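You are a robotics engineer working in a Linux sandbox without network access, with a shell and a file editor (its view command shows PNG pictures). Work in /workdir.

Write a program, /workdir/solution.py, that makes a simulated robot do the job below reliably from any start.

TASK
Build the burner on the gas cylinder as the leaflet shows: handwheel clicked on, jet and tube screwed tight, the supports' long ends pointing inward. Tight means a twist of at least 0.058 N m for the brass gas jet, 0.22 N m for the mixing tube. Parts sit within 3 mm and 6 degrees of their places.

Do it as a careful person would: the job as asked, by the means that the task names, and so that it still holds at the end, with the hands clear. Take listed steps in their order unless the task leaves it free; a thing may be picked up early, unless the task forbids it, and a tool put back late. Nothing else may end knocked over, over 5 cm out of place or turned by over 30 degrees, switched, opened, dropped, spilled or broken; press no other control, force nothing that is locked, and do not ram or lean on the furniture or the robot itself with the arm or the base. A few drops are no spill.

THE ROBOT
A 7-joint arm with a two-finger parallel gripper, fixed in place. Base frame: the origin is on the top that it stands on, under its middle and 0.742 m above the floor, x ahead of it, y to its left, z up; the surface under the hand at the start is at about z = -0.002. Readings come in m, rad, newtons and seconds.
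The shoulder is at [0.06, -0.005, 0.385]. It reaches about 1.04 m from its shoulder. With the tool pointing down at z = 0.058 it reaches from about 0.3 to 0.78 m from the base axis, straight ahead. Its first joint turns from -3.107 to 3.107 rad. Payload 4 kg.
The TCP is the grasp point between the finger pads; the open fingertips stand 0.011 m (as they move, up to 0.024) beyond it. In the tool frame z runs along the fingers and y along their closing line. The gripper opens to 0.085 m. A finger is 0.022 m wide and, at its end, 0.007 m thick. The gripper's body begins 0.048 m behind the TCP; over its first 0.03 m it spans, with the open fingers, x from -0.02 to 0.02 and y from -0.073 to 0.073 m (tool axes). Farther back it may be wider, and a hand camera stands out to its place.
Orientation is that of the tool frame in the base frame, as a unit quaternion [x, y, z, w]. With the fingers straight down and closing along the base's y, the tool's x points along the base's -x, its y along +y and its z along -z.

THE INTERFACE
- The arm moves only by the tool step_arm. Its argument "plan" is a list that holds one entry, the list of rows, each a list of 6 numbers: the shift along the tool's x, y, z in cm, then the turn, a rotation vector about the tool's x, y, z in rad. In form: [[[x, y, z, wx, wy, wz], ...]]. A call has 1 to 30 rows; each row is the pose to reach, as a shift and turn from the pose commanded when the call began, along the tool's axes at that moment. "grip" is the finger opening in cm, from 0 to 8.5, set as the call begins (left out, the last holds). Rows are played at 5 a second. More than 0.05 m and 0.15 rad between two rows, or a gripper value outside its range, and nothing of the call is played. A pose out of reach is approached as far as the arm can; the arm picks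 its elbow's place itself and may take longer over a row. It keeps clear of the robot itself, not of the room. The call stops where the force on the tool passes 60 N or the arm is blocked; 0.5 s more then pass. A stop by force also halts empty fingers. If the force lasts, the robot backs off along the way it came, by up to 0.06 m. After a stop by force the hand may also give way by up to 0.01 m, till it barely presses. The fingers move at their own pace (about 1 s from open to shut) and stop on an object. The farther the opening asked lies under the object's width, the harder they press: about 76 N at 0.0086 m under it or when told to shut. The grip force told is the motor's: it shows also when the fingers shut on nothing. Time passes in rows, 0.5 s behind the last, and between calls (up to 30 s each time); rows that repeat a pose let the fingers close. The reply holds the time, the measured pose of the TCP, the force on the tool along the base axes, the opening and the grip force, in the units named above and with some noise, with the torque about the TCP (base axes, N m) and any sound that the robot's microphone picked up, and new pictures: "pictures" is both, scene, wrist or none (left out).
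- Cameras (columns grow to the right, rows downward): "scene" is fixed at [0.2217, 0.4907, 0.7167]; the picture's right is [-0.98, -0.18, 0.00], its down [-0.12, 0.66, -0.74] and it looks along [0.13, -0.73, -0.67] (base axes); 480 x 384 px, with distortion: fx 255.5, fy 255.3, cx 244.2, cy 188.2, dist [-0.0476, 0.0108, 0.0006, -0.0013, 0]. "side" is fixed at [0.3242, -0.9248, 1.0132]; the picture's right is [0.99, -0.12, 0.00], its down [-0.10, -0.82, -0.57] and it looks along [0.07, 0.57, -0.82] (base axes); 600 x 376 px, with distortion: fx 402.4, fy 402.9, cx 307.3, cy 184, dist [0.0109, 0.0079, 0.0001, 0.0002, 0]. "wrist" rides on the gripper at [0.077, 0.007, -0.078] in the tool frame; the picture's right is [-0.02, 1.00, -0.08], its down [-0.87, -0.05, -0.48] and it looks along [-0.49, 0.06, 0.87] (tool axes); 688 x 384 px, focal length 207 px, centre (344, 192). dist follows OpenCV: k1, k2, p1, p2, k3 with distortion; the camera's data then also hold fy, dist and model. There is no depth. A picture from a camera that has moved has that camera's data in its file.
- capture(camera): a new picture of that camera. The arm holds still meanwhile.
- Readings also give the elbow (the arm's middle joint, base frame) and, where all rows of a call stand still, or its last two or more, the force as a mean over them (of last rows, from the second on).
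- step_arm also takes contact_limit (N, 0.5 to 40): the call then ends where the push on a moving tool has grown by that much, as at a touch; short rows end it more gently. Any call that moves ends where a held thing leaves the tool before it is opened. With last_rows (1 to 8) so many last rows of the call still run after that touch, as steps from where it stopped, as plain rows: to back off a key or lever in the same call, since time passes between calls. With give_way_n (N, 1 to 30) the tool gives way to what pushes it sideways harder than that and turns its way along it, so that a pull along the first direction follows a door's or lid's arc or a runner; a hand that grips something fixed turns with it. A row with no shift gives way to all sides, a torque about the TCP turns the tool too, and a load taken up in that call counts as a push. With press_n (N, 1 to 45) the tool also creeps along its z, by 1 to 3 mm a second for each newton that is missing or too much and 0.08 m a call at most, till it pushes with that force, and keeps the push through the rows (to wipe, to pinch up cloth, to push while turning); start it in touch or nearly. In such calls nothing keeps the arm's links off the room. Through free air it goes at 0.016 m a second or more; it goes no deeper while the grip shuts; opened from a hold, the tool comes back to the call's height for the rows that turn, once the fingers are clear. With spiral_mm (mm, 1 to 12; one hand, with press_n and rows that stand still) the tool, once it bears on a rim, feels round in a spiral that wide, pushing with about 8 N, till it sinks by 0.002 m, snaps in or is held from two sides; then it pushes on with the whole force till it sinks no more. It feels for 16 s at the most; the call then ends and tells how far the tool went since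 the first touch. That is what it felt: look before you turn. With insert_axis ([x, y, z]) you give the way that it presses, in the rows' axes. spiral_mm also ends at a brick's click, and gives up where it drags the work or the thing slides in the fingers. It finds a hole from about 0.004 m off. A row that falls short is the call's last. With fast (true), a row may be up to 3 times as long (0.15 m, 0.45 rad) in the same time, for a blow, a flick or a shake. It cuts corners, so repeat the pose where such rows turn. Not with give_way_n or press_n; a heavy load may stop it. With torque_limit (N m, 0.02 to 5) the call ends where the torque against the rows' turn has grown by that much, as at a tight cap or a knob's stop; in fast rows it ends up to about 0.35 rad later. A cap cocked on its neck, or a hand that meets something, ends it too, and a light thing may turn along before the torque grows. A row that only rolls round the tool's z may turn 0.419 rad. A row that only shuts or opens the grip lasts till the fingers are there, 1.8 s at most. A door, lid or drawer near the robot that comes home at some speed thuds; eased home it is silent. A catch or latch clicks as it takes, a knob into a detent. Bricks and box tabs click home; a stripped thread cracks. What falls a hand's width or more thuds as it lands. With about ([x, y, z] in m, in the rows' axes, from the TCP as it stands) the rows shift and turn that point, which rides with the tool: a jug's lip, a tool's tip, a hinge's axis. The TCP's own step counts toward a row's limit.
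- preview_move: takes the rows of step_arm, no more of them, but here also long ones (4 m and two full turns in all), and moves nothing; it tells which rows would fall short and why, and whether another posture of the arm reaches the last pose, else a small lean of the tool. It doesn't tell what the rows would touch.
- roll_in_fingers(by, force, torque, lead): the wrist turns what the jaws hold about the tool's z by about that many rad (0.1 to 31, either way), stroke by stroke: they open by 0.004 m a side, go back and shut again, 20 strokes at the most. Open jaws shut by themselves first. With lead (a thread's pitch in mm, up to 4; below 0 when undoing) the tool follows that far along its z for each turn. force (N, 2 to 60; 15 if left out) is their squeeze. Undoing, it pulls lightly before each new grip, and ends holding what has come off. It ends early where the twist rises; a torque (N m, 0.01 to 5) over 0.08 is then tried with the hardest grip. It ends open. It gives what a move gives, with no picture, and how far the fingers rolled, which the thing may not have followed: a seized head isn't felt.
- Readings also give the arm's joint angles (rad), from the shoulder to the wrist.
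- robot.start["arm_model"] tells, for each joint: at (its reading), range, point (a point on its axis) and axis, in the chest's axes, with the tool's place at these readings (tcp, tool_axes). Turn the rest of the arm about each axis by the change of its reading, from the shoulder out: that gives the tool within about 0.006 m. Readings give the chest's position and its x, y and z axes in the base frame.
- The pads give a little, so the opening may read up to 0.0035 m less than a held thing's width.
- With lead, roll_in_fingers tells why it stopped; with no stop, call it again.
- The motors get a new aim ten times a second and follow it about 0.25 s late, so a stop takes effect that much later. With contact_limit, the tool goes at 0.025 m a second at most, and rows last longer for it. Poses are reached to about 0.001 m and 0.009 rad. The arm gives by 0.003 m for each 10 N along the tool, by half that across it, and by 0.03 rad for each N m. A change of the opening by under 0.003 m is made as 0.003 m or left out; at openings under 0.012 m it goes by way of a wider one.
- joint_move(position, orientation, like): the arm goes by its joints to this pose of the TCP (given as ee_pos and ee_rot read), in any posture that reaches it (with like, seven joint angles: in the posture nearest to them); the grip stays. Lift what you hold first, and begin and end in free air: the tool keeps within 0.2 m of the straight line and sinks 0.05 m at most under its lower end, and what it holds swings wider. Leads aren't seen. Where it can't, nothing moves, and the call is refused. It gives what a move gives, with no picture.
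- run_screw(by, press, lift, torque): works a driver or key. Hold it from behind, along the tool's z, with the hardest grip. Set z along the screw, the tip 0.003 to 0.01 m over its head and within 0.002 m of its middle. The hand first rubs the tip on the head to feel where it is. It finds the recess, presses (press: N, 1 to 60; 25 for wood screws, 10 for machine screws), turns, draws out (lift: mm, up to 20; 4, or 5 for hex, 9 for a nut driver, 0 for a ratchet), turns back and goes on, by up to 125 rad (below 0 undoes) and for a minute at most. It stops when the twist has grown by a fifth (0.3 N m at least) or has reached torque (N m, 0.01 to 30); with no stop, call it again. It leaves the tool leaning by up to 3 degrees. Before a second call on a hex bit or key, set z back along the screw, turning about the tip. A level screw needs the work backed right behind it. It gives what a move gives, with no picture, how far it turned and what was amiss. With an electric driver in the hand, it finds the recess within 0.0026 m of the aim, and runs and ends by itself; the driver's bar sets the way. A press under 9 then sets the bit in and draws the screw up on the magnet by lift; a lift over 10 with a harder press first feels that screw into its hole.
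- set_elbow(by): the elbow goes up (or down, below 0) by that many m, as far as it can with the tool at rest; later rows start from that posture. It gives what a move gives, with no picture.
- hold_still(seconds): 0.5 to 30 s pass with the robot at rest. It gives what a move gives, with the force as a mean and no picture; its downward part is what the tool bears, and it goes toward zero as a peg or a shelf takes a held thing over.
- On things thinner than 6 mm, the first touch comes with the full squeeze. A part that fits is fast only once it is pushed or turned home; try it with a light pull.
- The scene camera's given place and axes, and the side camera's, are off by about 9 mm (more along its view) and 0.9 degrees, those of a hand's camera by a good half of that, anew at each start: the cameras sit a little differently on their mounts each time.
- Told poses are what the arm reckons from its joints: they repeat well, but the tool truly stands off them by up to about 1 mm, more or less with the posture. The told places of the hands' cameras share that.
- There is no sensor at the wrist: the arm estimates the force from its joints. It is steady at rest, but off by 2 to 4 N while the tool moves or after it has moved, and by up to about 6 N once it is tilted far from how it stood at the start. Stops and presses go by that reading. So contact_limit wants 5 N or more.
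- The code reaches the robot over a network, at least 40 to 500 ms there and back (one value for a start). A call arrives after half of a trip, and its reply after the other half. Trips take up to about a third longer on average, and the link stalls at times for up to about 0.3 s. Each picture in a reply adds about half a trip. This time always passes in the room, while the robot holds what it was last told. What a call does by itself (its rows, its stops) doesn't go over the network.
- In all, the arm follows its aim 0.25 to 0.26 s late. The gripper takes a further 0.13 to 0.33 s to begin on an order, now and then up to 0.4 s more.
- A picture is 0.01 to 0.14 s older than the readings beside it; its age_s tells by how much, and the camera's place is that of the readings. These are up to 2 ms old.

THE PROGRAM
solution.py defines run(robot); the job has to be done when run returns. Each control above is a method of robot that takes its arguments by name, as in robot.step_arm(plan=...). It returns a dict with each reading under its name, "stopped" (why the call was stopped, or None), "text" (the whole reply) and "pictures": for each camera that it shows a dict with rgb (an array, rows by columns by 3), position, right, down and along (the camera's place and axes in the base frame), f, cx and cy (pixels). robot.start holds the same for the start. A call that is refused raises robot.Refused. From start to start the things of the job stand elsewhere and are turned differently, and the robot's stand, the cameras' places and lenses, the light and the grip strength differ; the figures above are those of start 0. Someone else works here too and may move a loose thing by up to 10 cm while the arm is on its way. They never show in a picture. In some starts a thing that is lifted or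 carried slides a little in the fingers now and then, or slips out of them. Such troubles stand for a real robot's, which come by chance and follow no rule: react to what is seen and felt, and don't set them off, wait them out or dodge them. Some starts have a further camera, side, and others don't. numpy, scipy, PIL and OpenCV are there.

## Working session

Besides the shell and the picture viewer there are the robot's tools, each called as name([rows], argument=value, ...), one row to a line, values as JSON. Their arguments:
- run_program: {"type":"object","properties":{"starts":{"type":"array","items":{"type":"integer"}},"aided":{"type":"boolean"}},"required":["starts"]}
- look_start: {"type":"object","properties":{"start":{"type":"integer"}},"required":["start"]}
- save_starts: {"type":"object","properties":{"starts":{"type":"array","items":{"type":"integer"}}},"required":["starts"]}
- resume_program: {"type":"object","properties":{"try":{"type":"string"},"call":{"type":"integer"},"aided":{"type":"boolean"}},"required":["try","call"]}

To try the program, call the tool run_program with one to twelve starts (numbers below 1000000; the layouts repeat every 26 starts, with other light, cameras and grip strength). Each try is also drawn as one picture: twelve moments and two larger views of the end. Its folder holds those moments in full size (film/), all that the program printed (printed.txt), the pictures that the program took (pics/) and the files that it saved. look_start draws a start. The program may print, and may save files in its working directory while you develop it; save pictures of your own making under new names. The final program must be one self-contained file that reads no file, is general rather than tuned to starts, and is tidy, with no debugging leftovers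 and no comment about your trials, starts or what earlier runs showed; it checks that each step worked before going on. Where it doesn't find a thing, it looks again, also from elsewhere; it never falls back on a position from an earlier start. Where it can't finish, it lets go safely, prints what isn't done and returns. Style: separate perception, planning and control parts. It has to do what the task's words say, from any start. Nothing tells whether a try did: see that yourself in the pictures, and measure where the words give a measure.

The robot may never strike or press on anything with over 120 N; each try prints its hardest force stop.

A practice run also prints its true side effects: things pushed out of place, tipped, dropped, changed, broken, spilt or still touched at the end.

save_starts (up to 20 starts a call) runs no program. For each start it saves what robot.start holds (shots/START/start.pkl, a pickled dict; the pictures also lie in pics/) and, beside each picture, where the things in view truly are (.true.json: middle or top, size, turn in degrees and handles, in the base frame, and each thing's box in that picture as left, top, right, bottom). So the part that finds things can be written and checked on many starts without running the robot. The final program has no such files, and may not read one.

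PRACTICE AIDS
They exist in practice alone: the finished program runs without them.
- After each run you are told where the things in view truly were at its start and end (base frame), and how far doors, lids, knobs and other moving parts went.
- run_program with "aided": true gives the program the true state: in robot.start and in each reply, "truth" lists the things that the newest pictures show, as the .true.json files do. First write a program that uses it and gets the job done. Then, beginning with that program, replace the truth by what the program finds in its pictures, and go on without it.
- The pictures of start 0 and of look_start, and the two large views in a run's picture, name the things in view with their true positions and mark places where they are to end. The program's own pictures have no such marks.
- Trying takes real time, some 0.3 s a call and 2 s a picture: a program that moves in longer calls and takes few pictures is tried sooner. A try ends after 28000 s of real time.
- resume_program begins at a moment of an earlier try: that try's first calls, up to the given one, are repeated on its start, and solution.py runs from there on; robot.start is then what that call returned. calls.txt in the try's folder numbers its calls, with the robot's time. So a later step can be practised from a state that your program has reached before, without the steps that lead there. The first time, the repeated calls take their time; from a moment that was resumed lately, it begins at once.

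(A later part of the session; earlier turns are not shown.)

```bash
cd /workdir && cat src/c_things.py src/d_views.py
```

```text
# The kit's measures at its nominal size; the actual size is measured on the cylinder.
# The valve's frame sits on top of its flange, with x along the spindle.
FLANGE_HEIGHT = 184.0
BOSS_TOP = 15.3
STUD_TOP = 23.5
SPINDLE_LEVEL = -21.0
SPINDLE_TIP = 109.8
POST_RADIUS = 85.0
POST_TOP = 9.7
POST_ANGLES = (60 * DEG, 180 * DEG, -60 * DEG)
BOARD_TOP = 11.5
BLOCK_TOP = 13.4
SPINDLE = pose(SPINDLE_LEVEL * MM * EZ, axes_from(EX, EZ))
POSTS = [pose(POST_RADIUS * MM * heading(angle), rotation(angle * EZ)) for angle in POST_ANGLES]
UPRIGHT_SHEET = pose(axes=axes_from(-EY, EX))

POST_SOLIDS = [solid for post in POSTS for solid in (
    Prism(rectangle(-10, 10, -6.15, 6.15), -45, POST_TOP, post),
    Mouth(rectangle(-8, 8, -4.18, 4.18), POST_TOP, post))]
VALVE = Shape(
    Turned([(0, -5.66), (18.48, -5.66), (18.48, 0), (7.55, 0), (7.55, 14), (6.6, BOSS_TOP), (2.95, BOSS_TOP),
            (2.95, 22.5), (2.1, STUD_TOP), (0, STUD_TOP)], smooth=(4, 6, 7)),
    Turned([(0, 16), (5.4, 16), (5.4, 88.8), (3.7, 88.8), (3.7, 108.2), (2.3, SPINDLE_TIP), (0, SPINDLE_TIP)],
           SPINDLE, smooth=(1, 3, 4)),
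    *POST_SOLIDS)
RING = Shape(Turned([(84, -50), (91, -50), (91, -47), (84, -47)]), VALVE.solids[0])
CYLINDER = Shape(
    Turned([(0, -184), (100, -184), (100, -180), (86, -168), (96, -130), (96, -90), (92, -50), (84, -48), (15, -36),
            (15, -6), (0, -6)]),
    *VALVE.solids)
BOARD = Shape(
    Prism(rectangle(-72.6, 72.6, -31.1, 31.1), 0, BOARD_TOP),
    Turned([(0, BOARD_TOP), (7, BOARD_TOP), (7, 25), (0, 25)]),
    Turned([(0, BOARD_TOP), (2.7, BOARD_TOP), (2.7, 18), (0, 18)], pose(-46 * MM * EX)))
SLOTS = [pose(np.array([6.9, y, 0]) * MM) for y in (-58.1, 0, 58.1)]
BLOCK = Shape(Prism(rectangle(-50.4, 50.4, -81.6, 81.6), 0, BLOCK_TOP),
              *[Prism(rectangle(-14.6, 14.6, -10.6, 10.6), BLOCK_TOP, 38.5, slot) for slot in SLOTS])
LEAFLET = Shape(Prism([(-93, 0), (93, 0), (55, 258)], -206, 206, pose(axes=axes_from(EX, EY)), plain=(1,)))
ROBOT_STAND = Shape(
    Prism(rectangle(-90, 122, -130, 217), 68, 102),
    Turned([(0, -10), (118, -10), (118, 15), (70, 15), (70, 102), (50, 102), (50, 430), (0, 430)]),
    Turned([(0, 102), (26, 102), (26, 1200), (0, 1200)], pose((-56 * MM, 170 * MM, 0))))


class Grip:
    """A way to pinch a part: at a point (mm), along a closing line, over a width (mm).

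    reach is how far the fingertips go below that point (mm); fits says whether the part can be put on like this.
    """

    def __init__(self, point, line, width, reach, fits=True):
        self.point, self.line, self.fits = np.array(point) * MM, line, fits
        self.width, self.reach = width * MM, reach * MM


class Part:
    """A loose part. Its frame sits in the middle of the end that goes on first, with z toward the other end.

    rests lists which of its directions point up when it lies; stroke is how far it slides onto its place (mm).
    """

    def __init__(self, name, colour, shape, rests, grips, stroke, round_=True):
        self.name, self.colour, self.shape, self.rests, self.grips = name, colour, shape, rests, grips
        self.stroke, self.round = stroke * MM, round_

    def spins(self, frame):
        """The frames in which the part looks the same."""
        return [frame @ pose(axes=rotation(angle * EZ)) for angle in around(24 if self.round else 1)]

    def lying(self, up, spot, scale, turns):
        """The frames of the part at rest on a spot with the given direction up, turned in so many ways."""
        axes = axes_from(up, EX if abs(up[2]) == 1 else EZ).T * scale
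        foot = np.r_[(axes @ self.shape.middle)[:2], (self.shape.corners @ axes[2]).min()]
        return [pose(spot, rotation(angle * EZ)) @ pose(-foot, axes)
                for angle in around(1 if abs(up[2]) == 1 else turns)]


WHEEL = Part(
    "handwheel", "red",
    Shape(Turned([(0, 12), (4.2, 12), (4.2, 0), (15.85, 0), (15.85, 13.4), (15.5, 21.8), (13, 24), (0, 24)],
                 smooth=(1, 5))),
    [EX, EZ, -EZ], [Grip((0, 0, 12), EY, 32, 10), Grip((0, 0, 12), EZ, 24, 10, fits=False)], 13.6)
JET = Part(
    "gas jet", "brass",
    Shape(Turned([(0, 8), (3.3, 8), (3.3, 0), (7.05, 0), (7.05, 9.2), (7.05, 13.1), (2.4, 17), (0, 17)], smooth=(1,))),
    [EX, EZ, -EZ], [Grip((0, 0, 8), EY, 14.1, 5.6), Grip((0, 0, 8.5), EZ, 17, 5.6, fits=False)], 5.3)
SHIELD = Part(
    "wind shield", "steel",
    Shape(Turned([(8.2, 0), (22, 0), (62.8, 11.8), (62.8, 25.4), (59.6, 25.4), (59.6, 14.5), (23.2, 3.2), (8.2, 3.2)])),
    [EZ], [Grip((60.8, 0, 21.2), EX, 4, 5)], 32.3)
TUBE = Part(
    "mixing tube", "steel",
    Shape(Turned([(8, 0), (15.2, 0), (15.2, 10), (11.6, 10), (11.6, 52.7), (8, 52.7)])),
    [unit(EX - 0.07 * EZ), EZ, -EZ], [Grip((0, 0, 34), EY, 23.2, 10.5), Grip((0, 0, 26.35), EZ, 52.7, 9, fits=False)],
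    22.9)
HEAD = Part(
    "burner head", "brass",
    Shape(Turned([(12.2, 0), (17, 0), (17, 12), (28, 13.6), (28, 27.3), (21.45, 27.3), (21.45, 21.4), (6.3, 21.4),
                  (6.3, 15), (12.2, 15)])),
    [EZ, EX, -EZ], [Grip((0, 0, 20.5), EY, 56, 9), Grip((0, 0, 19), EY, 56, 6.5)], 13.8)
CAP = Part(
    "burner cap", "black",
    Shape(Turned([(0, 0), (20.5, 0), (20.5, 6), (27.8, 6), (27.8, 14.3), (0, 16.4)])),
    [EZ, EX, -EZ], [Grip((0, 0, 10.2), EY, 55.6, 3.2), Grip((0, 0, 9.5), EY, 55.6, 5.5, fits=False)], 5.7)
SUPPORT = Part(
    "pan support", "black",
    Shape(Prism(rectangle(-6.35, 6.35, 0, 93.2), -2.95, 2.95, UPRIGHT_SHEET, plain=(2,)),
          Prism([(-50.2, 106), (-50.2, 101.3), (-33.5, 93.2), (11.8, 93.2), (21.2, 98.8), (21.2, 106)],
                -2.95, 2.95, UPRIGHT_SHEET)),
    [EY, -EY], [Grip((0, 0, 97), EY, 5.9, 14), Grip((0, 0, 68), EX, 12.7, 14), Grip((0, 0, 64), EX, 12.7, 2.2),
                Grip((-14.5, 0, 103.5), EX, 71.4, 7)], 24.4, round_=False)


def fingertip(gap):
    """How far the fingertips stand beyond the TCP at this opening."""
    return np.sqrt(0.05715 ** 2 - (gap / 2 - 0.0045) ** 2) - 0.0328


def pads(gap):
    """The two finger pads, in the tool frame."""
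    inner, tip = gap / 2 / MM - 0.2, fingertip(gap) / MM
    return Shape(Prism(rectangle(-10.2, 11, inner, inner + 7), tip - 37, tip),
                 Prism(rectangle(-10.2, 11, -inner - 7, -inner), tip - 37, tip))


def corners(low, high):
    return np.array(list(itertools.product(*zip(low, high))), float)


def finger_hulls(gap):
    """Corner points of convex bodies that cover the fingers and the palm, in the tool frame."""
    inner, tip = gap / 2 / MM, fingertip(gap) / MM
    hulls = [corners((-11, inner, tip - 42), (11, inner + 7, tip)),
             corners((-8, inner, tip - 45), (8, inner + 15, tip - 3)),
             np.vstack([corners((-18, inner, tip - 50), (18, inner + 16, tip - 38)),
                        corners((-20, 4, -75), (20, 22, -65))]),
             np.vstack([corners((-14, inner + 5, tip - 55), (14, inner + 33, tip - 42)),
                        corners((-14, 20, -80), (14, 58 + 0.3 * inner, tip - 78))])]
    palm = np.vstack([corners((-20, -20, -60), (20, 20, -48)), corners((-32, -38, -78), (32, 38, -68))])
    return [hull * MM * (1, side, 1) for hull in hulls for side in (1, -1)] + [palm * MM]


WRIST_HULLS = [corners(low, high) * MM for low, high in (
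    ((59, -12, -92), (94, 12, -59)), ((-52, -16, -97), (-28, 16, -56)),
    ((-32, -32, -100), (32, 32, -70)), ((-42, -46, -140), (75, 46, -100)))]


# ======================================================================================
# Perception
# ======================================================================================

EDGE_CONTRAST = 12.0  # grey levels per pixel at which an edge counts half
EDGE_BINS = 12


def tool_pose(reading):
    return pose(reading["ee_pos"], Rotation.from_quat(reading["ee_rot"]).as_matrix())


def camera_pose(picture):
    axes = np.column_stack([picture["right"], picture["down"], picture["along"]])
    return pose(picture["position"], Rotation.from_matrix(axes).as_matrix())


def blur(image, sigma):
    return cv2.GaussianBlur(image.astype(np.float32), (0, 0), sigma)


class Camera:
    """Where the wrist camera sits on the hand: as told, and as measured."""

    def __init__(self, reading, picture):
        self.told_mount = inverse(tool_pose(reading)) @ camera_pose(picture)
        self.mount = self.told_mount.copy()


class View:
    """One picture of the wrist camera."""

    def __init__(self, picture, camera, gap):
        self.camera, self.gap = camera, gap
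        self.tool = camera_pose(picture) @ inverse(camera.told_mount)
        self.focal = picture["f"]
        self.centre = np.array([picture["cx"], picture["cy"]]) - 0.5
        self.rgb = np.asarray(picture["rgb"])
        self.size = np.array(self.rgb.shape[1::-1])

    @property
    def pose(self):
        return self.tool @ self.camera.mount

    @property
    def eye(self):
        return self.pose[:3, 3]

    def vivid(self):
        """The picture with its colours doubled, so that things stand out from grain and shadows."""
        colours = self.rgb.astype(np.float32)
        return 2 * colours - colours.mean(axis=2, keepdims=True)

    def tones(self):
        """Per pixel, as logarithms: red over green, green over blue, and brightness."""
        red, green, blue = np.log(blur(self.rgb, 0.7) + 8).transpose(2, 0, 1)
        return np.dstack([red - green, green - blue, (red + green + blue) / 3])

    def edge_maps(self):
        """How much of an edge each pixel shows (0 to 255), for each direction of the edge's normal."""
        smooth = blur(self.vivid, 0.6)
        gx, gy = (cv2.Sobel(smooth, cv2.CV_32F, *order) / 8 for order in ((1, 0), (0, 1)))
        xx, xy, yy = (gx * gx).sum(axis=2), (gx * gy).sum(axis=2), (gy * gy).sum(axis=2)
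        maps = []
        for angle in np.arange(EDGE_BINS) * 2 * np.pi / EDGE_BINS:
            across = np.maximum((xx - yy) * np.cos(angle) + 2 * xy * np.sin(angle), 0)
            maps.append(blur(255 * across ** 2 / (xx + yy + 1e-3) / (xx + yy + EDGE_CONTRAST ** 2), 0.6))
        return np.array(maps).astype(np.uint8)

    def open_sight(self):
        """The pixels that the hand doesn't cover."""
        return ~self.cover([apply(self.tool, hull) for hull in finger_hulls(self.gap)])

    def cover(self, hulls):
        """The pixels covered by convex bodies, with a small margin."""
        mask = np.zeros(self.size[::-1], np.uint8)
        for hull in hulls:
            ahead = hull[(hull - self.eye) @ self.pose[:3, 2] > 5 * MM]
            if len(ahead) >= 3:
                cv2.fillConvexPoly(mask, cv2.convexHull(np.round(self.project(ahead)).astype(np.int32)), 1)
        return cv2.dilate(mask, np.ones((5, 5), np.uint8)) > 0

    def project(self, points):
        local = apply(inverse(self.pose), points)
        return local[..., :2] / np.maximum(local[..., 2:], 1e-4) * self.focal + self.centre

    def cells(self, pixels):
        """Row and column indices of the pixels, clamped to the picture."""
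        index = np.round(np.clip(pixels, 0, self.size - 1)).astype(int)
        return index[..., 1], index[..., 0]

    def shows(self, pixels):
        return np.all((pixels > 3) & (pixels < self.size - 4), axis=-1) & self.open_sight[self.cells(pixels)]

    def outline(self, shape, frame, spacing=2.5):
        """Points on a shape's visible edges, about so many pixels apart, with their pixels and normals."""
        pixel = norm(self.eye - frame[:3, 3]) / self.focal
        points, directions = shape.edges(apply(np.linalg.inv(frame), self.eye), spacing * pixel)
        points = apply(frame, points)
        pixels = self.project(points)
        along = self.project(points + pixel * directions @ frame[:3, :3].T) - pixels
        broadside = norm(along) > 0.25
        return points[broadside], pixels[broadside], unit(along[broadside, ::-1] * (1, -1))

    def nearest_edges(self, pixels, normals, window):
        """How far along each normal the likeliest edge lies, in pixels, and how clear it is (0 to 1)."""
        offsets = np.arange(-window - 1, window + 1.01, 0.25)
        across = pixels[:, None] + offsets[:, None] * normals[:, None]
        along = normals[:, None, ::-1] * (1, -1)
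        profile = np.mean([cv2.remap(self.vivid, (across + k * along).astype(np.float32), None, cv2.INTER_CUBIC)
                           for k in (-1, 0, 1)], axis=0)
        slope = 4 * norm(ndimage.gaussian_filter1d(profile, 2, axis=1, order=1))
        before, here, after, offsets = slope[:, :-2], slope[:, 1:-1], slope[:, 2:], offsets[1:-1]
        peaks = (here >= before) & (here > after) & (np.abs(offsets) <= window)
        merit = peaks * here / (here + 2 * EDGE_CONTRAST) * np.exp(-(offsets / window) ** 2)
        best = np.arange(len(pixels)), merit.argmax(axis=1)
        before, here, after = before[best], here[best], after[best]
        fine = 0.125 * np.clip((before - after) / (before - 2 * here + after - 1e-6), -1, 1)
        return offsets[best[1]] + fine, peaks[best] * here ** 2 / (here ** 2 + EDGE_CONTRAST ** 2)


def slide(direction, spread):
    """A freedom of a fit: a shift of about that spread."""
    move = np.zeros((4, 4))
    move[:3, 3] = np.asarray(direction) * spread
    return move


def swing(axis, about, spread):
    """A freedom of a fit: a turn of about that spread."""
    move = np.zeros((4, 4))
    move[:3, :3] = np.cross(np.eye(3), axis) * spread
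    move[:3, 3] = -move[:3, :3] @ about
    return move


def swell(about, spread):
    """A freedom of a fit: a change of size by about that share."""
    move = np.zeros((4, 4))
    move[:3] = np.column_stack([np.eye(3), -about]) * spread
    return move


def scan(shape, frames, offsets, views, own=False):
    """Tries every frame at every offset; gives each frame's best match and its place, best first.

    own says that the shape belongs to the hand, which then doesn't count as covering it.
    """
    results = []
    for frame in frames:
        total, count = np.zeros(len(offsets)), np.zeros(len(offsets))
        for view in views:
            points, _, normals = view.outline(shape, frame, spacing=3.5)
            bins = np.round(azimuth(normals.T) / np.pi * EDGE_BINS).astype(int) % EDGE_BINS
            pixels = view.project(points + offsets[:, None])
            shown = own | view.shows(pixels)
            total += np.sum(view.edge_maps[(bins, *view.cells(pixels))] * shown, axis=1) / 255
            count += 0.7 * shown.sum(axis=1) + 0.3 * len(points)
        match = total / np.maximum(count, 1)
        results.append((match.max(), shifted(frame, offsets[match.argmax()])))
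    return sorted(results, key=lambda result: -result[0])


def edge_equations(shape, frame, view, window, moves, own=False):
    """One row for each edge point: its shift in pixels under each move, its miss, and its weight."""
    points, pixels, normals = view.outline(shape, frame)
    shown = own | view.shows(pixels)
    if not shown.any():
        return np.zeros((0, len(moves) + 2))
    points, pixels, normals = points[shown], pixels[shown], normals[shown]
    shifts = [np.sum((view.project(points + 1e-3 * apply(move, points)) - pixels) * normals, axis=1) / 1e-3
              for move in moves]
    return np.column_stack([*shifts, *view.nearest_edges(pixels, normals, window)])


def robust_step(equations, window, so_far):
    """How much of each move meets the equations best, stray edges aside; all moves tend to zero."""
    rows = np.vstack(equations)
    shifts, misses, clarity = rows[:, :-2], rows[:, -2], rows[:, -1]
    step = np.zeros(len(so_far))
    for tolerance in window * np.array([2, 1, 0.6, 0.45, 0.45, 0.45]):
        weights = clarity / (1 + ((misses - shifts @ step) / tolerance) ** 2) ** 2
        step = np.linalg.solve(shifts.T @ (shifts * weights[:, None]) + np.eye(len(step)),
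                               shifts.T @ (weights * misses) - so_far)
    return step


def fit(shape, frame, views, moves, windows=(3, 2, 1.5, 1.2)):
    """Moves the frame, within the given freedoms, until the shape's edges lie on those in the views."""
    so_far = np.zeros(len(moves))
    for window in windows:
        step = robust_step([edge_equations(shape, frame, view, window, moves) for view in views], window, so_far)
        so_far += step
        frame = expm(np.tensordot(step, moves, 1)) @ frame
    return frame


def agreement(shape, frame, views, own=False):
    """The share of the shape's visible edges that the views bear out."""
    rows = np.vstack([edge_equations(shape, frame, view, 1.5, [], own) for view in views])
    return np.sum(rows[:, 1] * np.exp(-(rows[:, 0] / 0.8) ** 2)) / (len(rows) + 8)


def calibrate(camera, views, valve=None, windows=(3, 2, 2, 1.5, 1.2, 1.2)):
    """Corrects the camera's mount on the finger pads and, if given, on the valve, whose frame it returns."""
    eye = camera.mount[:3, 3]
    mount_moves = [slide(axis, 5 * MM) for axis in np.eye(3)] + [swing(axis, eye, 0.5 * DEG) for axis in np.eye(3)]
    valve_moves = [] if valve is None else valve_freedoms(valve)
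    so_far = np.zeros(6 + len(valve_moves))
    for window in windows:
        equations = []
        for view in views:
            moves = [-view.tool @ move @ inverse(view.tool) for move in mount_moves]
            fixed = [0 * move for move in valve_moves]
            rows = edge_equations(pads(view.gap), view.tool, view, window, moves + fixed, own=True)
            rows[:, -1] /= len(views)
            equations.append(rows)
            if valve is not None:
                equations.append(edge_equations(VALVE, valve, view, window, moves + valve_moves))
        step = robust_step(equations, window, so_far)
        so_far += step
        camera.mount = expm(np.tensordot(step[:6], mount_moves, 1)) @ camera.mount
        if valve is not None:
            valve = expm(np.tensordot(step[6:], valve_moves, 1)) @ valve
    return valve


def valve_freedoms(valve):
    origin = valve[:3, 3]
    return [slide(axis, 10 * MM) for axis in np.eye(3)] + [swing(EZ, origin, 5 * DEG), swell(origin, 0.03)]


def calibrate_on_pads(camera, views):
    """A first correction of the camera's mount, from where the pads appear."""
    offsets = lattice(*[(axis, 14 * MM, 1 * MM) for axis in camera.mount[:3, :2].T],
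                      (camera.mount[:3, 2], 18 * MM, 2 * MM))
    found = []
    for view in views:
        match, frame = scan(pads(view.gap), [view.tool], offsets @ view.tool[:3, :3].T, [view], own=True)[0]
        found.append(apply(inverse(view.tool), frame[:3, 3]))
    camera.mount = shifted(camera.mount, -np.median(found, axis=0))
    calibrate(camera, views)
```

```bash
cd /workdir && cat src/e_scene.py src/h_known.py src/k_kin.py
```

```text
class Thing:
    """Something in the room, with the room to leave round it."""

    def __init__(self, shape, frame, margin=0.0, part=None):
        self.shape, self.frame, self.margin, self.part = shape, frame, margin, part

    @property
    def middle(self):
        return apply(self.frame, self.shape.middle)

    def hulls(self):
        return [apply(self.frame, hull) for hull in self.shape.hulls]

    def distance(self, points):
        return self.shape.distance(apply(inverse(self.frame), points)) - self.margin

    def hides(self, points, eye):
        local = inverse(self.frame)
        return self.shape.hides(apply(local, points), apply(local, eye))


class Palette:
    """The colours of the wooden table and of the dull room in this light, and cues measured against them."""

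    def __init__(self, views):
        tones = np.vstack([view.tones[view.open_sight][::7] for view in views])
        hues = tones[tones[:, 2] > np.percentile(tones[:, 2], 15), :2]
        warmth = hues @ (2, 1)
        self.room, self.table = (np.median(hues[np.abs(warmth - level) < 0.05], axis=0)
                                 for level in np.percentile(warmth, (15, 95)))
        for _ in range(5):
            wooden = self.woodiness(hues) > WOOD_SHARE
            self.room, self.table = np.median(hues[~wooden], axis=0), np.median(hues[wooden], axis=0)

    def woodiness(self, tones):
        """0 for the room's colour, 1 for the table's."""
        way = (self.table - self.room) * (4, 1)
        return (tones[..., :2] - self.room) @ way / ((self.table - self.room) @ way)


class Chart:
    """A square grid over the table, on which level planes are drawn as seen from straight above."""

    def __init__(self, middle, reach, cell):
        self.corner, self.cell, self.count = np.asarray(middle)[:2] - reach, cell, int(2 * reach / cell)

    def points(self, cells, height):
        """The points at (column, row) cells."""
        flat = self.corner + np.asarray(cells) * self.cell
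        return np.concatenate([flat, np.full(flat.shape[:-1] + (1,), height)], axis=-1)

    def grid(self, height):
        return self.points(np.dstack(np.meshgrid(*[np.arange(self.count)] * 2)), height)

    def draw(self, view, image, height, sight):
        """The image laid on the plane at this height, and which cells the pixels in sight cover."""
        pixels = view.project(self.grid(height))
        shown = view.shows(pixels) & sight[view.cells(pixels)]
        return cv2.remap(image.astype(np.float32), pixels.astype(np.float32), None, cv2.INTER_LINEAR), shown

    def peaks(self, response, spacing, count, height):
        """The points with the strongest response, at least a spacing apart."""
        tops = (response > 0) & (response == ndimage.maximum_filter(response, int(2 * spacing / self.cell) + 1))
        order = np.argsort(-response[tops])[:count]
        return self.points(np.argwhere(tops)[order, ::-1], height), response[tops][order]


WOOD_SHARE = 0.6
ROOM = Chart((0, 0), 1.4, 10 * MM)


def wood_votes(views, palette, height):
    """For each cell of the room's chart: 1 where the views show wood behind it, -1 where they don't."""
    total = count = 0
    for view in views:
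        wood, shown = ROOM.draw(view, palette.woodiness(view.tones) > WOOD_SHARE, height, view.open_sight)
        total, count = total + (2 * wood - 1) * shown, count + shown
    return total / np.maximum(count, 1)


def find_table(views, palette):
    """The corners of the table top, counter-clockwise."""
    labels, _ = ndimage.label(ndimage.binary_opening(wood_votes(views, palette, 0.0) > 0, iterations=2))
    areas = np.bincount(labels.ravel())[1:]
    cells = np.argwhere(np.isin(labels, 1 + np.flatnonzero(areas > 0.1 * areas.max())))[:, ::-1]
    return ROOM.points(cv2.boxPoints(cv2.minAreaRect(cells.astype(np.float32))), 0.0)[:, :2]


def stencil(outline, rim):
    """A filter for the room's chart that wants no wood inside an outline, and wood in a rim round it."""
    distance = polygon_distance(Chart((0, 0), 0.305, ROOM.cell).grid(0.0)[..., :2] + ROOM.cell / 2, outline)
    inside, beside = distance < 0, (distance > rim[0]) & (distance < rim[1])
    return beside / beside.sum() - 2 * inside / inside.sum()


def find_cylinder(views, palette):
    """The valve's frame, roughly, or None."""
    body = 0.08 * np.column_stack([np.cos(around(16)), np.sin(around(16))])
    response = cv2.filter2D(wood_votes(views, palette, 0.09), -1, stencil(body, (0.04, 0.08)))
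    rings = []
    for spot in ROOM.peaks(response, 0.08, 5, FLANGE_HEIGHT * MM)[0]:
        offsets = lattice((EX, 51 * MM, 3 * MM), (EY, 51 * MM, 3 * MM), (EZ, 30 * MM, 7.5 * MM))
        rings += scan(RING, [pose(spot - 8 * MM * EZ)], offsets, views)
    for _, ring in sorted(rings, key=lambda result: -result[0])[:2]:
        offsets = lattice((EX, 4 * MM, 2 * MM), (EY, 4 * MM, 2 * MM), (EZ, 6 * MM, 6 * MM))
        for _, frame in scan(VALVE, [turned(ring, angle * EZ) for angle in around(120)], offsets, views)[:1]:
            frame = fit(VALVE, frame, views, valve_freedoms(frame))
            if agreement(VALVE, frame, views) > 0.2:
                return frame
    return None


def measure_valve(camera, views, valve):
    """The valve's frame from views all round it, which also correct the camera's mount."""
    offsets = lattice((EX, 12 * MM, 2 * MM), (EY, 12 * MM, 2 * MM), (EZ, 27 * MM, 3 * MM))
    sizes = [sized(rigid(valve), scale) for scale in np.arange(0.93, 1.08, 0.02)]
    results = []
    for _, frame in scan(VALVE, sizes, offsets, views)[2::-1]:
        frame = calibrate(camera, views, frame)
        results.append((agreement(VALVE, frame, views), frame, camera.mount))
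    _, valve, camera.mount = max(results, key=first)
    return valve


def wood_share(shape, frame, views, palette):
    """The share of the shape that would lie where the views show the bare table."""
    wooden = []
    for view in views:
        pixels = view.project(apply(frame, shape.filling))
        wooden.extend(palette.woodiness(view.tones[view.cells(pixels[view.shows(pixels)])]) > WOOD_SHARE)
    return np.mean(wooden) if wooden else 1.0


def find_leaflet(views, palette, table, things):
    """The frame of the leaflet's stand, or None."""
    votes, floor = wood_votes(views, palette, 0.0), ROOM.grid(0.0)
    votes[polygon_distance(floor[..., :2], table) > 0] *= 0.4
    for thing in things:
        votes[thing.distance(floor + 0.08 * EZ) < 0.02] = 0.5
    footprint = np.array(rectangle(-0.2, 0.2, -0.09, 0.09))
    tries = []
    for angle in around(72)[:36]:
        turn = rotation(angle * EZ)
        response = cv2.filter2D(votes, -1, stencil(footprint @ turn[:2, :2].T, (0.015, 0.04)))
        tries += [(strength, pose(spot, turn)) for spot, strength in zip(*ROOM.peaks(response, 0.05, 2, 0.0))]
    results = []
    for _, frame in sorted(tries, key=lambda result: -result[0])[:8]:
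        for frame in (frame, turned(frame, np.pi * EZ)):
            origin = frame[:3, 3]
            moves = [slide(EX, 0.03), slide(EY, 0.03), slide(EZ, 2 * MM), swing(EZ, origin, 8 * DEG), swell(origin, 0.01)]
            frame = fit(LEAFLET, frame, views, moves, windows=(16, 12, 8, 5, 3, 2))
            results.append((agreement(LEAFLET, frame, views) - wood_share(LEAFLET, frame, views, palette), frame))
    merit, frame = max(results, key=lambda result: result[0])
    return frame if merit > 0.0 else None


class Scene:
    """What is known of the room."""

    def __init__(self):
        self.things = [Thing(ROBOT_STAND, pose())]
        self.palette = self.table = self.bounds = self.valve = None
        self.level = 0.0  # the table's height
        self.floor = 0.29  # the hand stays above this height, which is lowered once the tall things are known
        self.headroom = 0.0  # and this much higher on its longer ways

    def set_table(self, table):
        """Walls may stand at the table's edges, so the arm stays over the table or its own base."""
        base = np.array([0.2 * heading(angle)[:2] for angle in around(8)])
        self.table = table
        self.bounds = cv2.convexHull(np.vstack([table, base]).astype(np.float32))[:, 0].astype(float)

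    def distance(self, points, ignored=None, sight=0.1):
        """How far the points are from the things and the walls; things beyond the sight may be passed over."""
        distances = -polygon_distance(points[:, :2], self.bounds)
        for thing in self.things:
            near = norm(points - thing.middle) < thing.shape.reach + sight
            if thing is not ignored and near.any():
                distances[near] = np.minimum(distances[near], thing.distance(points[near]))
        return distances

    def hides(self, point, eye):
        """Whether a thing other than those at the point stands between it and the eye."""
        return any(thing.distance(point[None])[0] > 0.015 and thing.hides(point[None], eye)[0] for thing in self.things)


# ======================================================================================
# Planning
# ======================================================================================

class Kinematics:
    """The arm's chain, built from the model that the robot reports."""

    def __init__(self, start):
        model = start["arm_model"]
        chest = np.array(start["chest position"])
        self.rest = np.array(model["at"])
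        self.low, self.high = np.array(model["range"]).T
        self.points = np.array(model["point"]) + chest
        self.axes = unit(model["axis"])
        tool_axes = Rotation.from_matrix(np.array(model["tool_axes"]).T).as_matrix()
        self.tool = pose(np.array(model["tcp"]) + chest, tool_axes)
        self.shoulder = self.points[1]
        self.upper_arm = norm(self.points[3] - self.points[1])
        self.forearm = norm(self.points[5] - self.points[3])
        self.hand = norm(self.tool[:3, 3] - self.points[5])

    def chain(self, joints):
        """The tool's pose, and a point on each joint's axis with its direction."""
        turn, shift = np.eye(3), np.zeros(3)
        points, axes = np.empty((7, 3)), np.empty((7, 3))
        for k in range(7):
            points[k], axes[k] = turn @ self.points[k] + shift, turn @ self.axes[k]
            turn = turn @ rotation(self.axes[k] * (joints[k] - self.rest[k]))
            shift = points[k] - turn @ self.points[k]
        return pose(shift, turn) @ self.tool, points, axes

    def follow(self, target, seed):
        """The joint angles near the seed that reach the target with the upper arm's roll kept, or None."""
        joints = np.array(seed, float)
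        for _ in range(25 if self.elbow_angle(target) else 0):
            tool, points, axes = self.chain(joints)
            shift, turn = difference(tool, target)
            error = np.r_[shift, 0.3 * turn]
            if norm(error) < 0.3 * MM:
                return joints if self.margin(joints) > 0.03 else None
            jacobian = np.vstack([np.cross(axes, tool[:3, 3] - points).T, 0.3 * axes.T]) * (1, 1, 0, 1, 1, 1, 1)
            step = jacobian.T @ np.linalg.solve(jacobian @ jacobian.T + 1e-5 * np.eye(6), error)
            joints += step * min(1.0, 0.5 / np.abs(step).max())
        return None

    def margin(self, joints):
        """How far the joints are from the nearest end of their ranges."""
        return min((joints - self.low).min(), (self.high - joints).min())

    def elbow_angle(self, target):
        """The bend of the elbow that the target asks for, or None beyond its range."""
        reach = norm(target[:3, 3] - self.hand * target[:3, 2] - self.shoulder)
        cosine = (reach ** 2 - self.upper_arm ** 2 - self.forearm ** 2) / (2 * self.upper_arm * self.forearm)
        return np.arccos(cosine) if np.cos(self.high[3] - 0.04) < cosine < np.cos(0.35) else None

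    def postures(self, target):
        """The elbow-up postures that reach the target, one for each way the wrist can bend."""
        elbow = self.elbow_angle(target)
        if elbow is None:
            return []
        wrist = target[:3, 3] - self.hand * target[:3, 2] - self.shoulder
        lean = np.arctan2(norm(wrist[:2]), wrist[2]) - np.arctan2(
            self.forearm * np.sin(elbow), self.upper_arm + self.forearm * np.cos(elbow))
        found = []
        for side in (1, -1):
            joints = np.array([azimuth(wrist), lean, 0, elbow, 0, 0, 0])
            tool, _, axes = self.chain(joints)
            hinge = side * unit(np.cross(tool[:3, 2], target[:3, 2]))
            joints[4] = np.arctan2(np.cross(axes[5], hinge) @ axes[4], axes[5] @ hinge)
            joints[5] = side * angle_between(tool[:3, 2], target[:3, 2])
            tool, _, axes = self.chain(joints)
            joints[6] = difference(tool, target)[1] @ axes[6]
            found.append(self.follow(target, joints))
        return sorted((joints for joints in found if joints is not None), key=lambda joints: abs(joints[4]))
```

```bash
cd /workdir && cat src/l_plan.py src/m_arm.py src/p_job.py
```

```text
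class Setback(Exception):
    """A step didn't work; the message says what was seen or felt."""


Hold = collections.namedtuple("Hold", "part grip frame")  # frame: the part in the tool frame
Berth = collections.namedtuple("Berth", "cost frame way free loaded")  # postures just off the part's frame
Transfer = collections.namedtuple("Transfer", "cost hold pick place")

WIDE_OPEN = 0.085
GRIP_PLAY = 16 * MM  # how much wider than a part the fingers come and go
STANDOFF = 0.05  # where the straight approach to a part begins
STEEPEST = 66 * DEG
PAD_HALF_WIDTH = 11 * MM
SIGHT_LINE = unit((-0.38, -0.04, 0.92))  # from the camera, between the open fingers, in the tool frame
JOINT_LEVERS = np.array([0.8, 0.8, 0.6, 0.6, 0.3, 0.33, 0.1])


@functools.cache
def hand_points(gap_mm):
    """Points all over the hand, in the tool frame, and the room that each of them wants."""
    hulls = finger_hulls(gap_mm * MM) + WRIST_HULLS
    points = np.vstack(hulls + [np.linspace(a, b, 5) for hull in hulls for a, b in itertools.combinations(hull, 2)])
    margins = 0.5 * MM + 0.1 * (fingertip(gap_mm * MM) - points[:, 2])
    cells = np.where(margins < 2 * MM, 3 * MM, 12 * MM)[:, None]
    kept = np.unique(np.round(points / cells) * cells, axis=0, return_index=True)[1]
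    return points[kept], margins[kept]


def backed(tool, distance):
    return tool @ pose(-distance * EZ)


def width_of(hold):
    return hold.grip.width * size_of(hold.frame)


def opening_for(hold):
    return min(width_of(hold) + GRIP_PLAY, WIDE_OPEN)


def tilt_cost(tool):
    return (angle_between(tool[:3, 2], -EZ) / (40 * DEG)) ** 2 + (tool[2, 1] / 0.25) ** 2


def hold_with(part, scale, grip, axes, lean):
    """The hold with these tool axes (in the part's frame); a leaning hand pinches with its pads' lower corners."""
    aside = max(PAD_HALF_WIDTH - grip.reach / max(2 * abs(np.sin(lean)), 1e-6), 0)
    depth = (grip.reach * scale - (PAD_HALF_WIDTH - aside) * abs(np.sin(lean))) / np.cos(lean)
    on_pad = np.array([-np.sign(lean) * aside, 0, fingertip(grip.width * scale) - depth])
    return Hold(part, grip, pose(on_pad, axes.T * scale) @ pose(-grip.point))


def fouls_part(hold):
    """Whether the hand would meet the part elsewhere than at the pinch."""
    for gap, back, least in ((width_of(hold), 0, -1.5 * MM), (opening_for(hold), 0, MM), (opening_for(hold), 0.02, MM)):
        points = apply(inverse(hold.frame), hand_points(round(gap / MM))[0] - back * EZ)
        if hold.part.shape.distance(points).min() < least:
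            return True
    return False


def holds(thing):
    """Each hold that can be had on the thing as it lies, with the frames of the thing that allow it."""
    spins = thing.part.spins(thing.frame)
    for grip, side, angle in itertools.product(thing.part.grips, (1, -1), around(20)):
        line = side * grip.line
        approach = rotation(angle * line) @ (-EX if line[2] else -EZ)
        axes = np.column_stack([np.cross(line, approach), line, approach])
        by_lean = collections.defaultdict(list)
        for frame in spins:
            rises = rigid(frame)[2, :3] @ axes
            if -rises[2] > np.cos(STEEPEST) and abs(rises[1]) < 0.55:
                by_lean[round(np.arctan2(rises[0], -rises[2]) / (6 * DEG))].append(frame)
        for lean, frames in by_lean.items():
            yield hold_with(thing.part, size_of(thing.frame), grip, axes, lean * 6 * DEG), frames


class Planner:
    """Chooses postures, routes and grasps that keep clear of what the scene holds."""

    def __init__(self, kinematics, scene):
        self.kinematics, self.scene = kinematics, scene

    def room(self, joints, gap, hold=None, ignored=None, headroom=0.0):
        """How much room each point of the arm has to spare."""
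        tool, pivots, _ = self.kinematics.chain(joints)
        hand, margins = hand_points(round(gap / MM))
        arm = np.vstack([np.linspace(apply(tool, -0.18 * EZ), pivots[5], 4), np.linspace(pivots[5], pivots[3], 8)])
        load = apply(tool @ hold.frame, hold.part.shape.corners) if hold else np.zeros((0, 3))
        points = np.vstack([apply(tool, hand), arm, load])
        distances = np.minimum(self.scene.distance(points, ignored), points[:, 2] - self.scene.floor - headroom)
        return distances - np.r_[margins, np.full(len(arm), 0.065), np.zeros(len(load))]

    def strain(self, joints):
        """A cost for postures near the ends of the joints' ranges."""
        return max(0, 1 - self.kinematics.margin(joints) / 0.4) + 0.15 * abs(joints[4]) + 0.03 * abs(joints[6])

    def raised(self, joints, height):
        """A posture like this one with the hand higher up."""
        tool = shifted(self.kinematics.chain(joints)[0], height * EZ)
        found = self.kinematics.follow(tool, joints)
        return joints - np.eye(7)[1] * height / 0.7 if found is None else found

    def route(self, start, goal, gap, hold):
        """The postures to pass through, ending with the goal; farther from its ends, a route keeps more room."""
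        ends = np.array([self.kinematics.chain(joints)[0][:2, 3] for joints in (start, goal)])
        slack = min(0, *[self.room(joints, gap, hold).min() for joints in (start, goal)]) - 2 * MM

        def roomy(joints):
            away = norm(ends - self.kinematics.chain(joints)[0][:2, 3]).min()
            room = self.room(joints, gap, hold, headroom=np.clip(away - 0.06, 0, self.scene.headroom))
            return room.min() > slack + min(0.03, 0.2 * away)

        @functools.cache
        def passable(a, b):
            count = 2 + int(norm(np.subtract(a, b) * JOINT_LEVERS) / 0.02)
            return all(roomy(joints) for joints in np.linspace(a, b, count))

        ups, downs = ([joints] + [self.raised(joints, height) for height in (0.05, 0.12, 0.2, 0.3)]
                      for joints in (start, goal))
        tucked = [np.r_[joints[0], 0.15, 0, 1.35, joints[4:]] for joints in (start, (start + goal) / 2, goal)]
        routes = [list(dict.fromkeys(map(tuple, [start, up, *middle, down, goal])))
                  for up, middle, down in itertools.product(ups, ([], tucked[1:2], tucked[::2]), downs)]
        for stops in sorted(routes, key=lambda stops: np.sum(0.3 + np.abs(np.diff(stops, axis=0)).max(axis=1))):
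            if all(passable(a, b) for a, b in itertools.pairwise(stops)):
                return np.array(stops[1:])
        raise Setback("there is no clear way for the arm")

    def lookouts(self, joints, camera, point, distance, slant, earlier=(), apart=0.0):
        """Postures that show a point from about this slant, seen from it apart from the earlier views; best first."""
        now = self.kinematics.chain(joints)[0]
        leans = [np.zeros(3)] + [tilt * DEG * heading(angle) for tilt in (18, 36, 54) for angle in around(10)]
        choices = []
        for lean, roll in itertools.product(leans, around(12)):
            axes = rotation(lean) @ axes_from(-EZ, heading(roll))
            sight = axes @ SIGHT_LINE
            tool = pose(point - distance * sight - axes @ camera.mount[:3, 3], axes)
            if all(angle_between(sight, point - view.eye) > apart for view in earlier):
                cost = (norm(lean) / (40 * DEG)) ** 2 + ((angle_between(sight, -EZ) - slant) / (15 * DEG)) ** 2
                choices.append((cost + 0.2 * norm((axes - now[:3, :3]).ravel()), tool))
        found = []
        for cost, tool in sorted(choices, key=first):
            for posture in self.kinematics.postures(tool):
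                if (not self.scene.hides(point, apply(tool, camera.mount[:3, 3]))
                        and self.room(posture, WIDE_OPEN).min() > 0.015):
                    found.append((cost + self.strain(posture) + 0.25 * np.abs(posture - joints).max(), posture))
            if len(found) >= 10:
                break
        return [posture for _, posture in sorted(found, key=first)]

    def berth(self, hold, frame, way, ignored):
        """How the hand gets to a part in this frame, empty along its fingers and loaded along the way; or None."""
        tool, shut, wide = frame @ inverse(hold.frame), width_of(hold), opening_for(hold)
        steps = [(tool, shut), (tool, wide), (shifted(tool, way / 2), shut), (backed(tool, STANDOFF / 2), wide),
                 (backed(tool, STANDOFF), wide), (shifted(tool, way), shut)]
        for posture in self.kinematics.postures(tool):
            cost, postures = tilt_cost(tool), []
            for target, gap in steps:
                joints = self.kinematics.follow(target, posture)
                room = None if joints is None else self.room(joints, gap, ignored=ignored)
                if room is None or room.min() < 0:
                    break
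                cost += (self.strain(joints) + np.sum(np.maximum(1 - room / 0.012, 0)) / 30) / len(steps)
                postures.append(joints)
            else:
                return Berth(cost, frame, way, *postures[-2:])
        return None

    def best_berth(self, hold, frames, way, ignored):
        berths = (self.berth(hold, frame, way, ignored) for frame in frames
                  if angle_between((frame @ inverse(hold.frame))[:3, 2], -EZ) < STEEPEST)
        return min(filter(None, berths), key=first, default=None)

    def transfer(self, thing, goal, fitting):
        """The best way to take the thing to the goal in one hold, or None; the goal is on the burner if fitting."""
        part = thing.part
        goals = part.spins(goal)
        way = unit(goal[:3, 2]) * (part.stroke + 0.025) if fitting else STANDOFF * EZ
        choices = []
        for hold, frames in holds(thing):
            if hold.grip.fits or not fitting:
                tilts = [min(tilt_cost(frame @ inverse(hold.frame)) for frame in ends) for ends in (frames, goals)]
                choices.append((sum(tilts) + part.grips.index(hold.grip), hold, frames))
        best = None
        for least, hold, frames in sorted(choices, key=first):
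            if best and least > best.cost - 0.5:
                break
            pick = not fouls_part(hold) and self.best_berth(hold, frames, STANDOFF * EZ, thing)
            place = pick and self.best_berth(hold, goals, way, thing)
            if place:
                found = Transfer(pick.cost + place.cost + part.grips.index(hold.grip), hold, pick, place)
                best = min(best or found, found, key=first)
        return best

    def free_spots(self, ignored):
        """A few roomy spots on the table within easy reach."""
        points = ROOM.grid(self.scene.level + 0.01)
        easy = np.abs(norm(points[..., :2]) - 0.55) < 0.17
        merit = np.zeros(easy.shape)
        merit[easy] = np.minimum(self.scene.distance(points[easy], ignored, 0.2), 0.2)
        merit[easy] -= 0.2 * np.abs(norm(points[easy, :2]) - 0.55)
        return ROOM.peaks(merit, 0.08, 3, self.scene.level)[0]

    def detour(self, thing, goal):
        """A transfer to a free spot, where the thing lies fit to be put on, or at least on a better face."""
        part = thing.part
        lies_on = np.argmin([angle_between(up, thing.frame[2, :3]) for up in part.rests])
        for (rank, up), spot in itertools.product(enumerate(part.rests), self.free_spots(thing)):
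            frames = sorted(part.lying(up, spot, size_of(goal), 8), key=lambda frame: frame[:3, 2] @ spot)
            for frame in frames[:5]:
                there = self.transfer(thing, frame, False)
                if there and (rank < lies_on or self.transfer(Thing(part.shape, frame, part=part), goal, True)):
                    return there
        return None


# ======================================================================================
# Control
# ======================================================================================

ROWS_PER_SECOND = 5
STILL = [0.0] * 6
TOUCH = 8.0  # newtons at which a careful move ends
YIELD = 0.25 * MM  # how far the arm gives for each newton


class Arm:
    """The robot's controls, in poses of the base frame. A call that loses the held part raises a Setback."""

    def __init__(self, robot, kinematics):
        self.robot, self.kinematics, self.reading = robot, kinematics, robot.start
        self.camera = Camera(self.reading, self.picture())
        self.hold = None

    @property
    def pose(self):
        return tool_pose(self.reading)

    @property
    def joints(self):
        return np.array(self.reading["joint angles"])

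    @property
    def gap(self):
        return float(np.clip(self.reading["finger_gap"], 0, WIDE_OPEN))

    def picture(self):
        return self.robot.capture(camera="wrist")["pictures"]["wrist"]

    def look(self):
        return View(self.picture(), self.camera, self.gap)

    def call(self, control, **arguments):
        """Runs one control; gives why it stopped, or None."""
        try:
            self.reading = control(**arguments)
        except self.robot.Refused as refusal:
            raise Setback(f"the robot refused a move: {refusal}") from None
        if self.hold and self.gap < max(width_of(self.hold) - 5 * MM, 1.5 * MM):
            part, self.hold = self.hold.part, None
            raise Setback(f"the {part.name} isn't in the fingers")
        return self.reading["stopped"]

    def move(self, target, speed=0.08, **options):
        """Goes straight to the target; gives why it stopped, or None."""
        path = straight_path(pose(), inverse(self.pose) @ target, speed / ROWS_PER_SECOND, 0.14)
        rows = [np.r_[100 * step[:3, 3], rotation_vector(step[:3, :3])].tolist() for step in path]
        return self.call(self.robot.step_arm, plan=[rows[:30]], **options)

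    def settle(self, target):
        """Takes out what little the arm is off the target."""
        for _ in range(3):
            shift, turn = difference(self.pose, target)
            if norm(shift) < 0.25 * MM and norm(turn) < 0.25 * DEG:
                break
            self.move(target)

    def swing(self, goal, splits=2):
        """Goes to a posture by the joints, in shorter stretches where the robot won't take it in one."""
        tool = self.kinematics.chain(goal)[0]
        start, held = self.joints, self.hold
        try:
            stopped = self.call(self.robot.joint_move, position=tool[:3, 3].tolist(), like=goal.tolist(),
                                orientation=Rotation.from_matrix(tool[:3, :3]).as_quat().tolist())
        except Setback:
            if not splits or self.hold is not held:
                raise
            self.swing((start + goal) / 2, splits - 1)
            return self.swing(goal, splits - 1)
        if norm(difference(self.pose, tool)[0]) > 0.01:
            self.rest(1.5)
            raise Setback(f"the arm stopped on its way: {stopped}")

    def roll(self, angle):
        self.call(self.robot.step_arm, plan=[[[0, 0, 0, 0, 0, angle * k / 4] for k in (1, 2, 3, 4, 4)]])

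    def rest(self, seconds):
        self.call(self.robot.hold_still, seconds=seconds)

    def open(self, gap):
        self.hold = None
        if abs(gap - self.gap) > 3 * MM:
            self.call(self.robot.step_arm, plan=[[STILL]], grip=float(100 * gap))

    def shut(self, hold):
        self.hold = hold
        self.call(self.robot.step_arm, plan=[[STILL]], grip=0.0)

    def press(self, direction, force, seconds, **options):
        axis = self.pose[:3, :3].T @ unit(direction)
        return self.call(self.robot.step_arm, plan=[[STILL] * (seconds * ROWS_PER_SECOND)], press_n=force,
                         insert_axis=axis.tolist(), **options)


# ======================================================================================
# The job
# ======================================================================================

class Job:
    def __init__(self, robot):
        kinematics = Kinematics(robot.start)
        self.scene = Scene()
        self.planner = Planner(kinematics, self.scene)
        self.arm = Arm(robot, kinematics)
        self.overview = []

    def travel(self, goal):
        for joints in self.planner.route(self.arm.joints, goal, self.arm.gap, self.arm.hold):
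            self.arm.swing(joints)

    def view_of(self, point, distance, slant, earlier=(), apart=0.0):
        """A list with one new view of the point, or none if the arm can't get one."""
        lookouts = self.planner.lookouts(self.arm.joints, self.arm.camera, point, distance, slant, earlier, apart)
        for joints in lookouts[:3]:
            try:
                self.travel(joints)
            except Setback:
                continue
            self.arm.open(WIDE_OPEN)
            return [self.arm.look()]
        return []

    def views_of(self, point, distance, slant, count, apart):
        views = []
        for _ in range(count):
            views += self.view_of(point, distance, slant, views, apart)
        return views

    def panorama(self):
        self.arm.open(WIDE_OPEN)
        quarter = np.copysign(90 * DEG, self.arm.joints[6])
        views = [self.arm.look()]
        for _ in range(3):
            self.arm.roll(float(quarter))
            views.append(self.arm.look())
        return views

    def look_over_table(self, phase):
        """Views of the table from high up, all round the cylinder."""
        middle = np.r_[self.scene.valve[:2, 3], self.scene.level]
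        spots = [middle + 0.3 * heading(azimuth(middle) + angle + phase) for angle in around(6)]
        return [view for spot in spots for view in self.view_of(spot, 0.48, 18 * DEG)]

    def survey(self):
        scene, camera = self.scene, self.arm.camera
        views = self.panorama()
        calibrate_on_pads(camera, views[:2])
        scene.palette = Palette(views)
        scene.set_table(find_table(views, scene.palette))
        scene.valve = find_cylinder(views, scene.palette)
        self.overview = views + self.look_over_table(30 * DEG)
        scene.valve = measure_valve(camera, self.overview, scene.valve)
        cylinder = Thing(CYLINDER, scene.valve)
        scene.things.append(cylinder)
        scene.things.append(Thing(LEAFLET, find_leaflet(self.overview, scene.palette, scene.table, scene.things), 0.01))
        scene.floor = 0.15
        close = self.views_of(scene.valve[:3, 3], 0.2, 40 * DEG, 5, 35 * DEG)
        cylinder.frame = scene.valve = calibrate(camera, self.overview + close, scene.valve)
        scene.level = apply(scene.valve, -FLANGE_HEIGHT * MM * EZ)[2]


def run(robot):
    Job(robot).survey()
```

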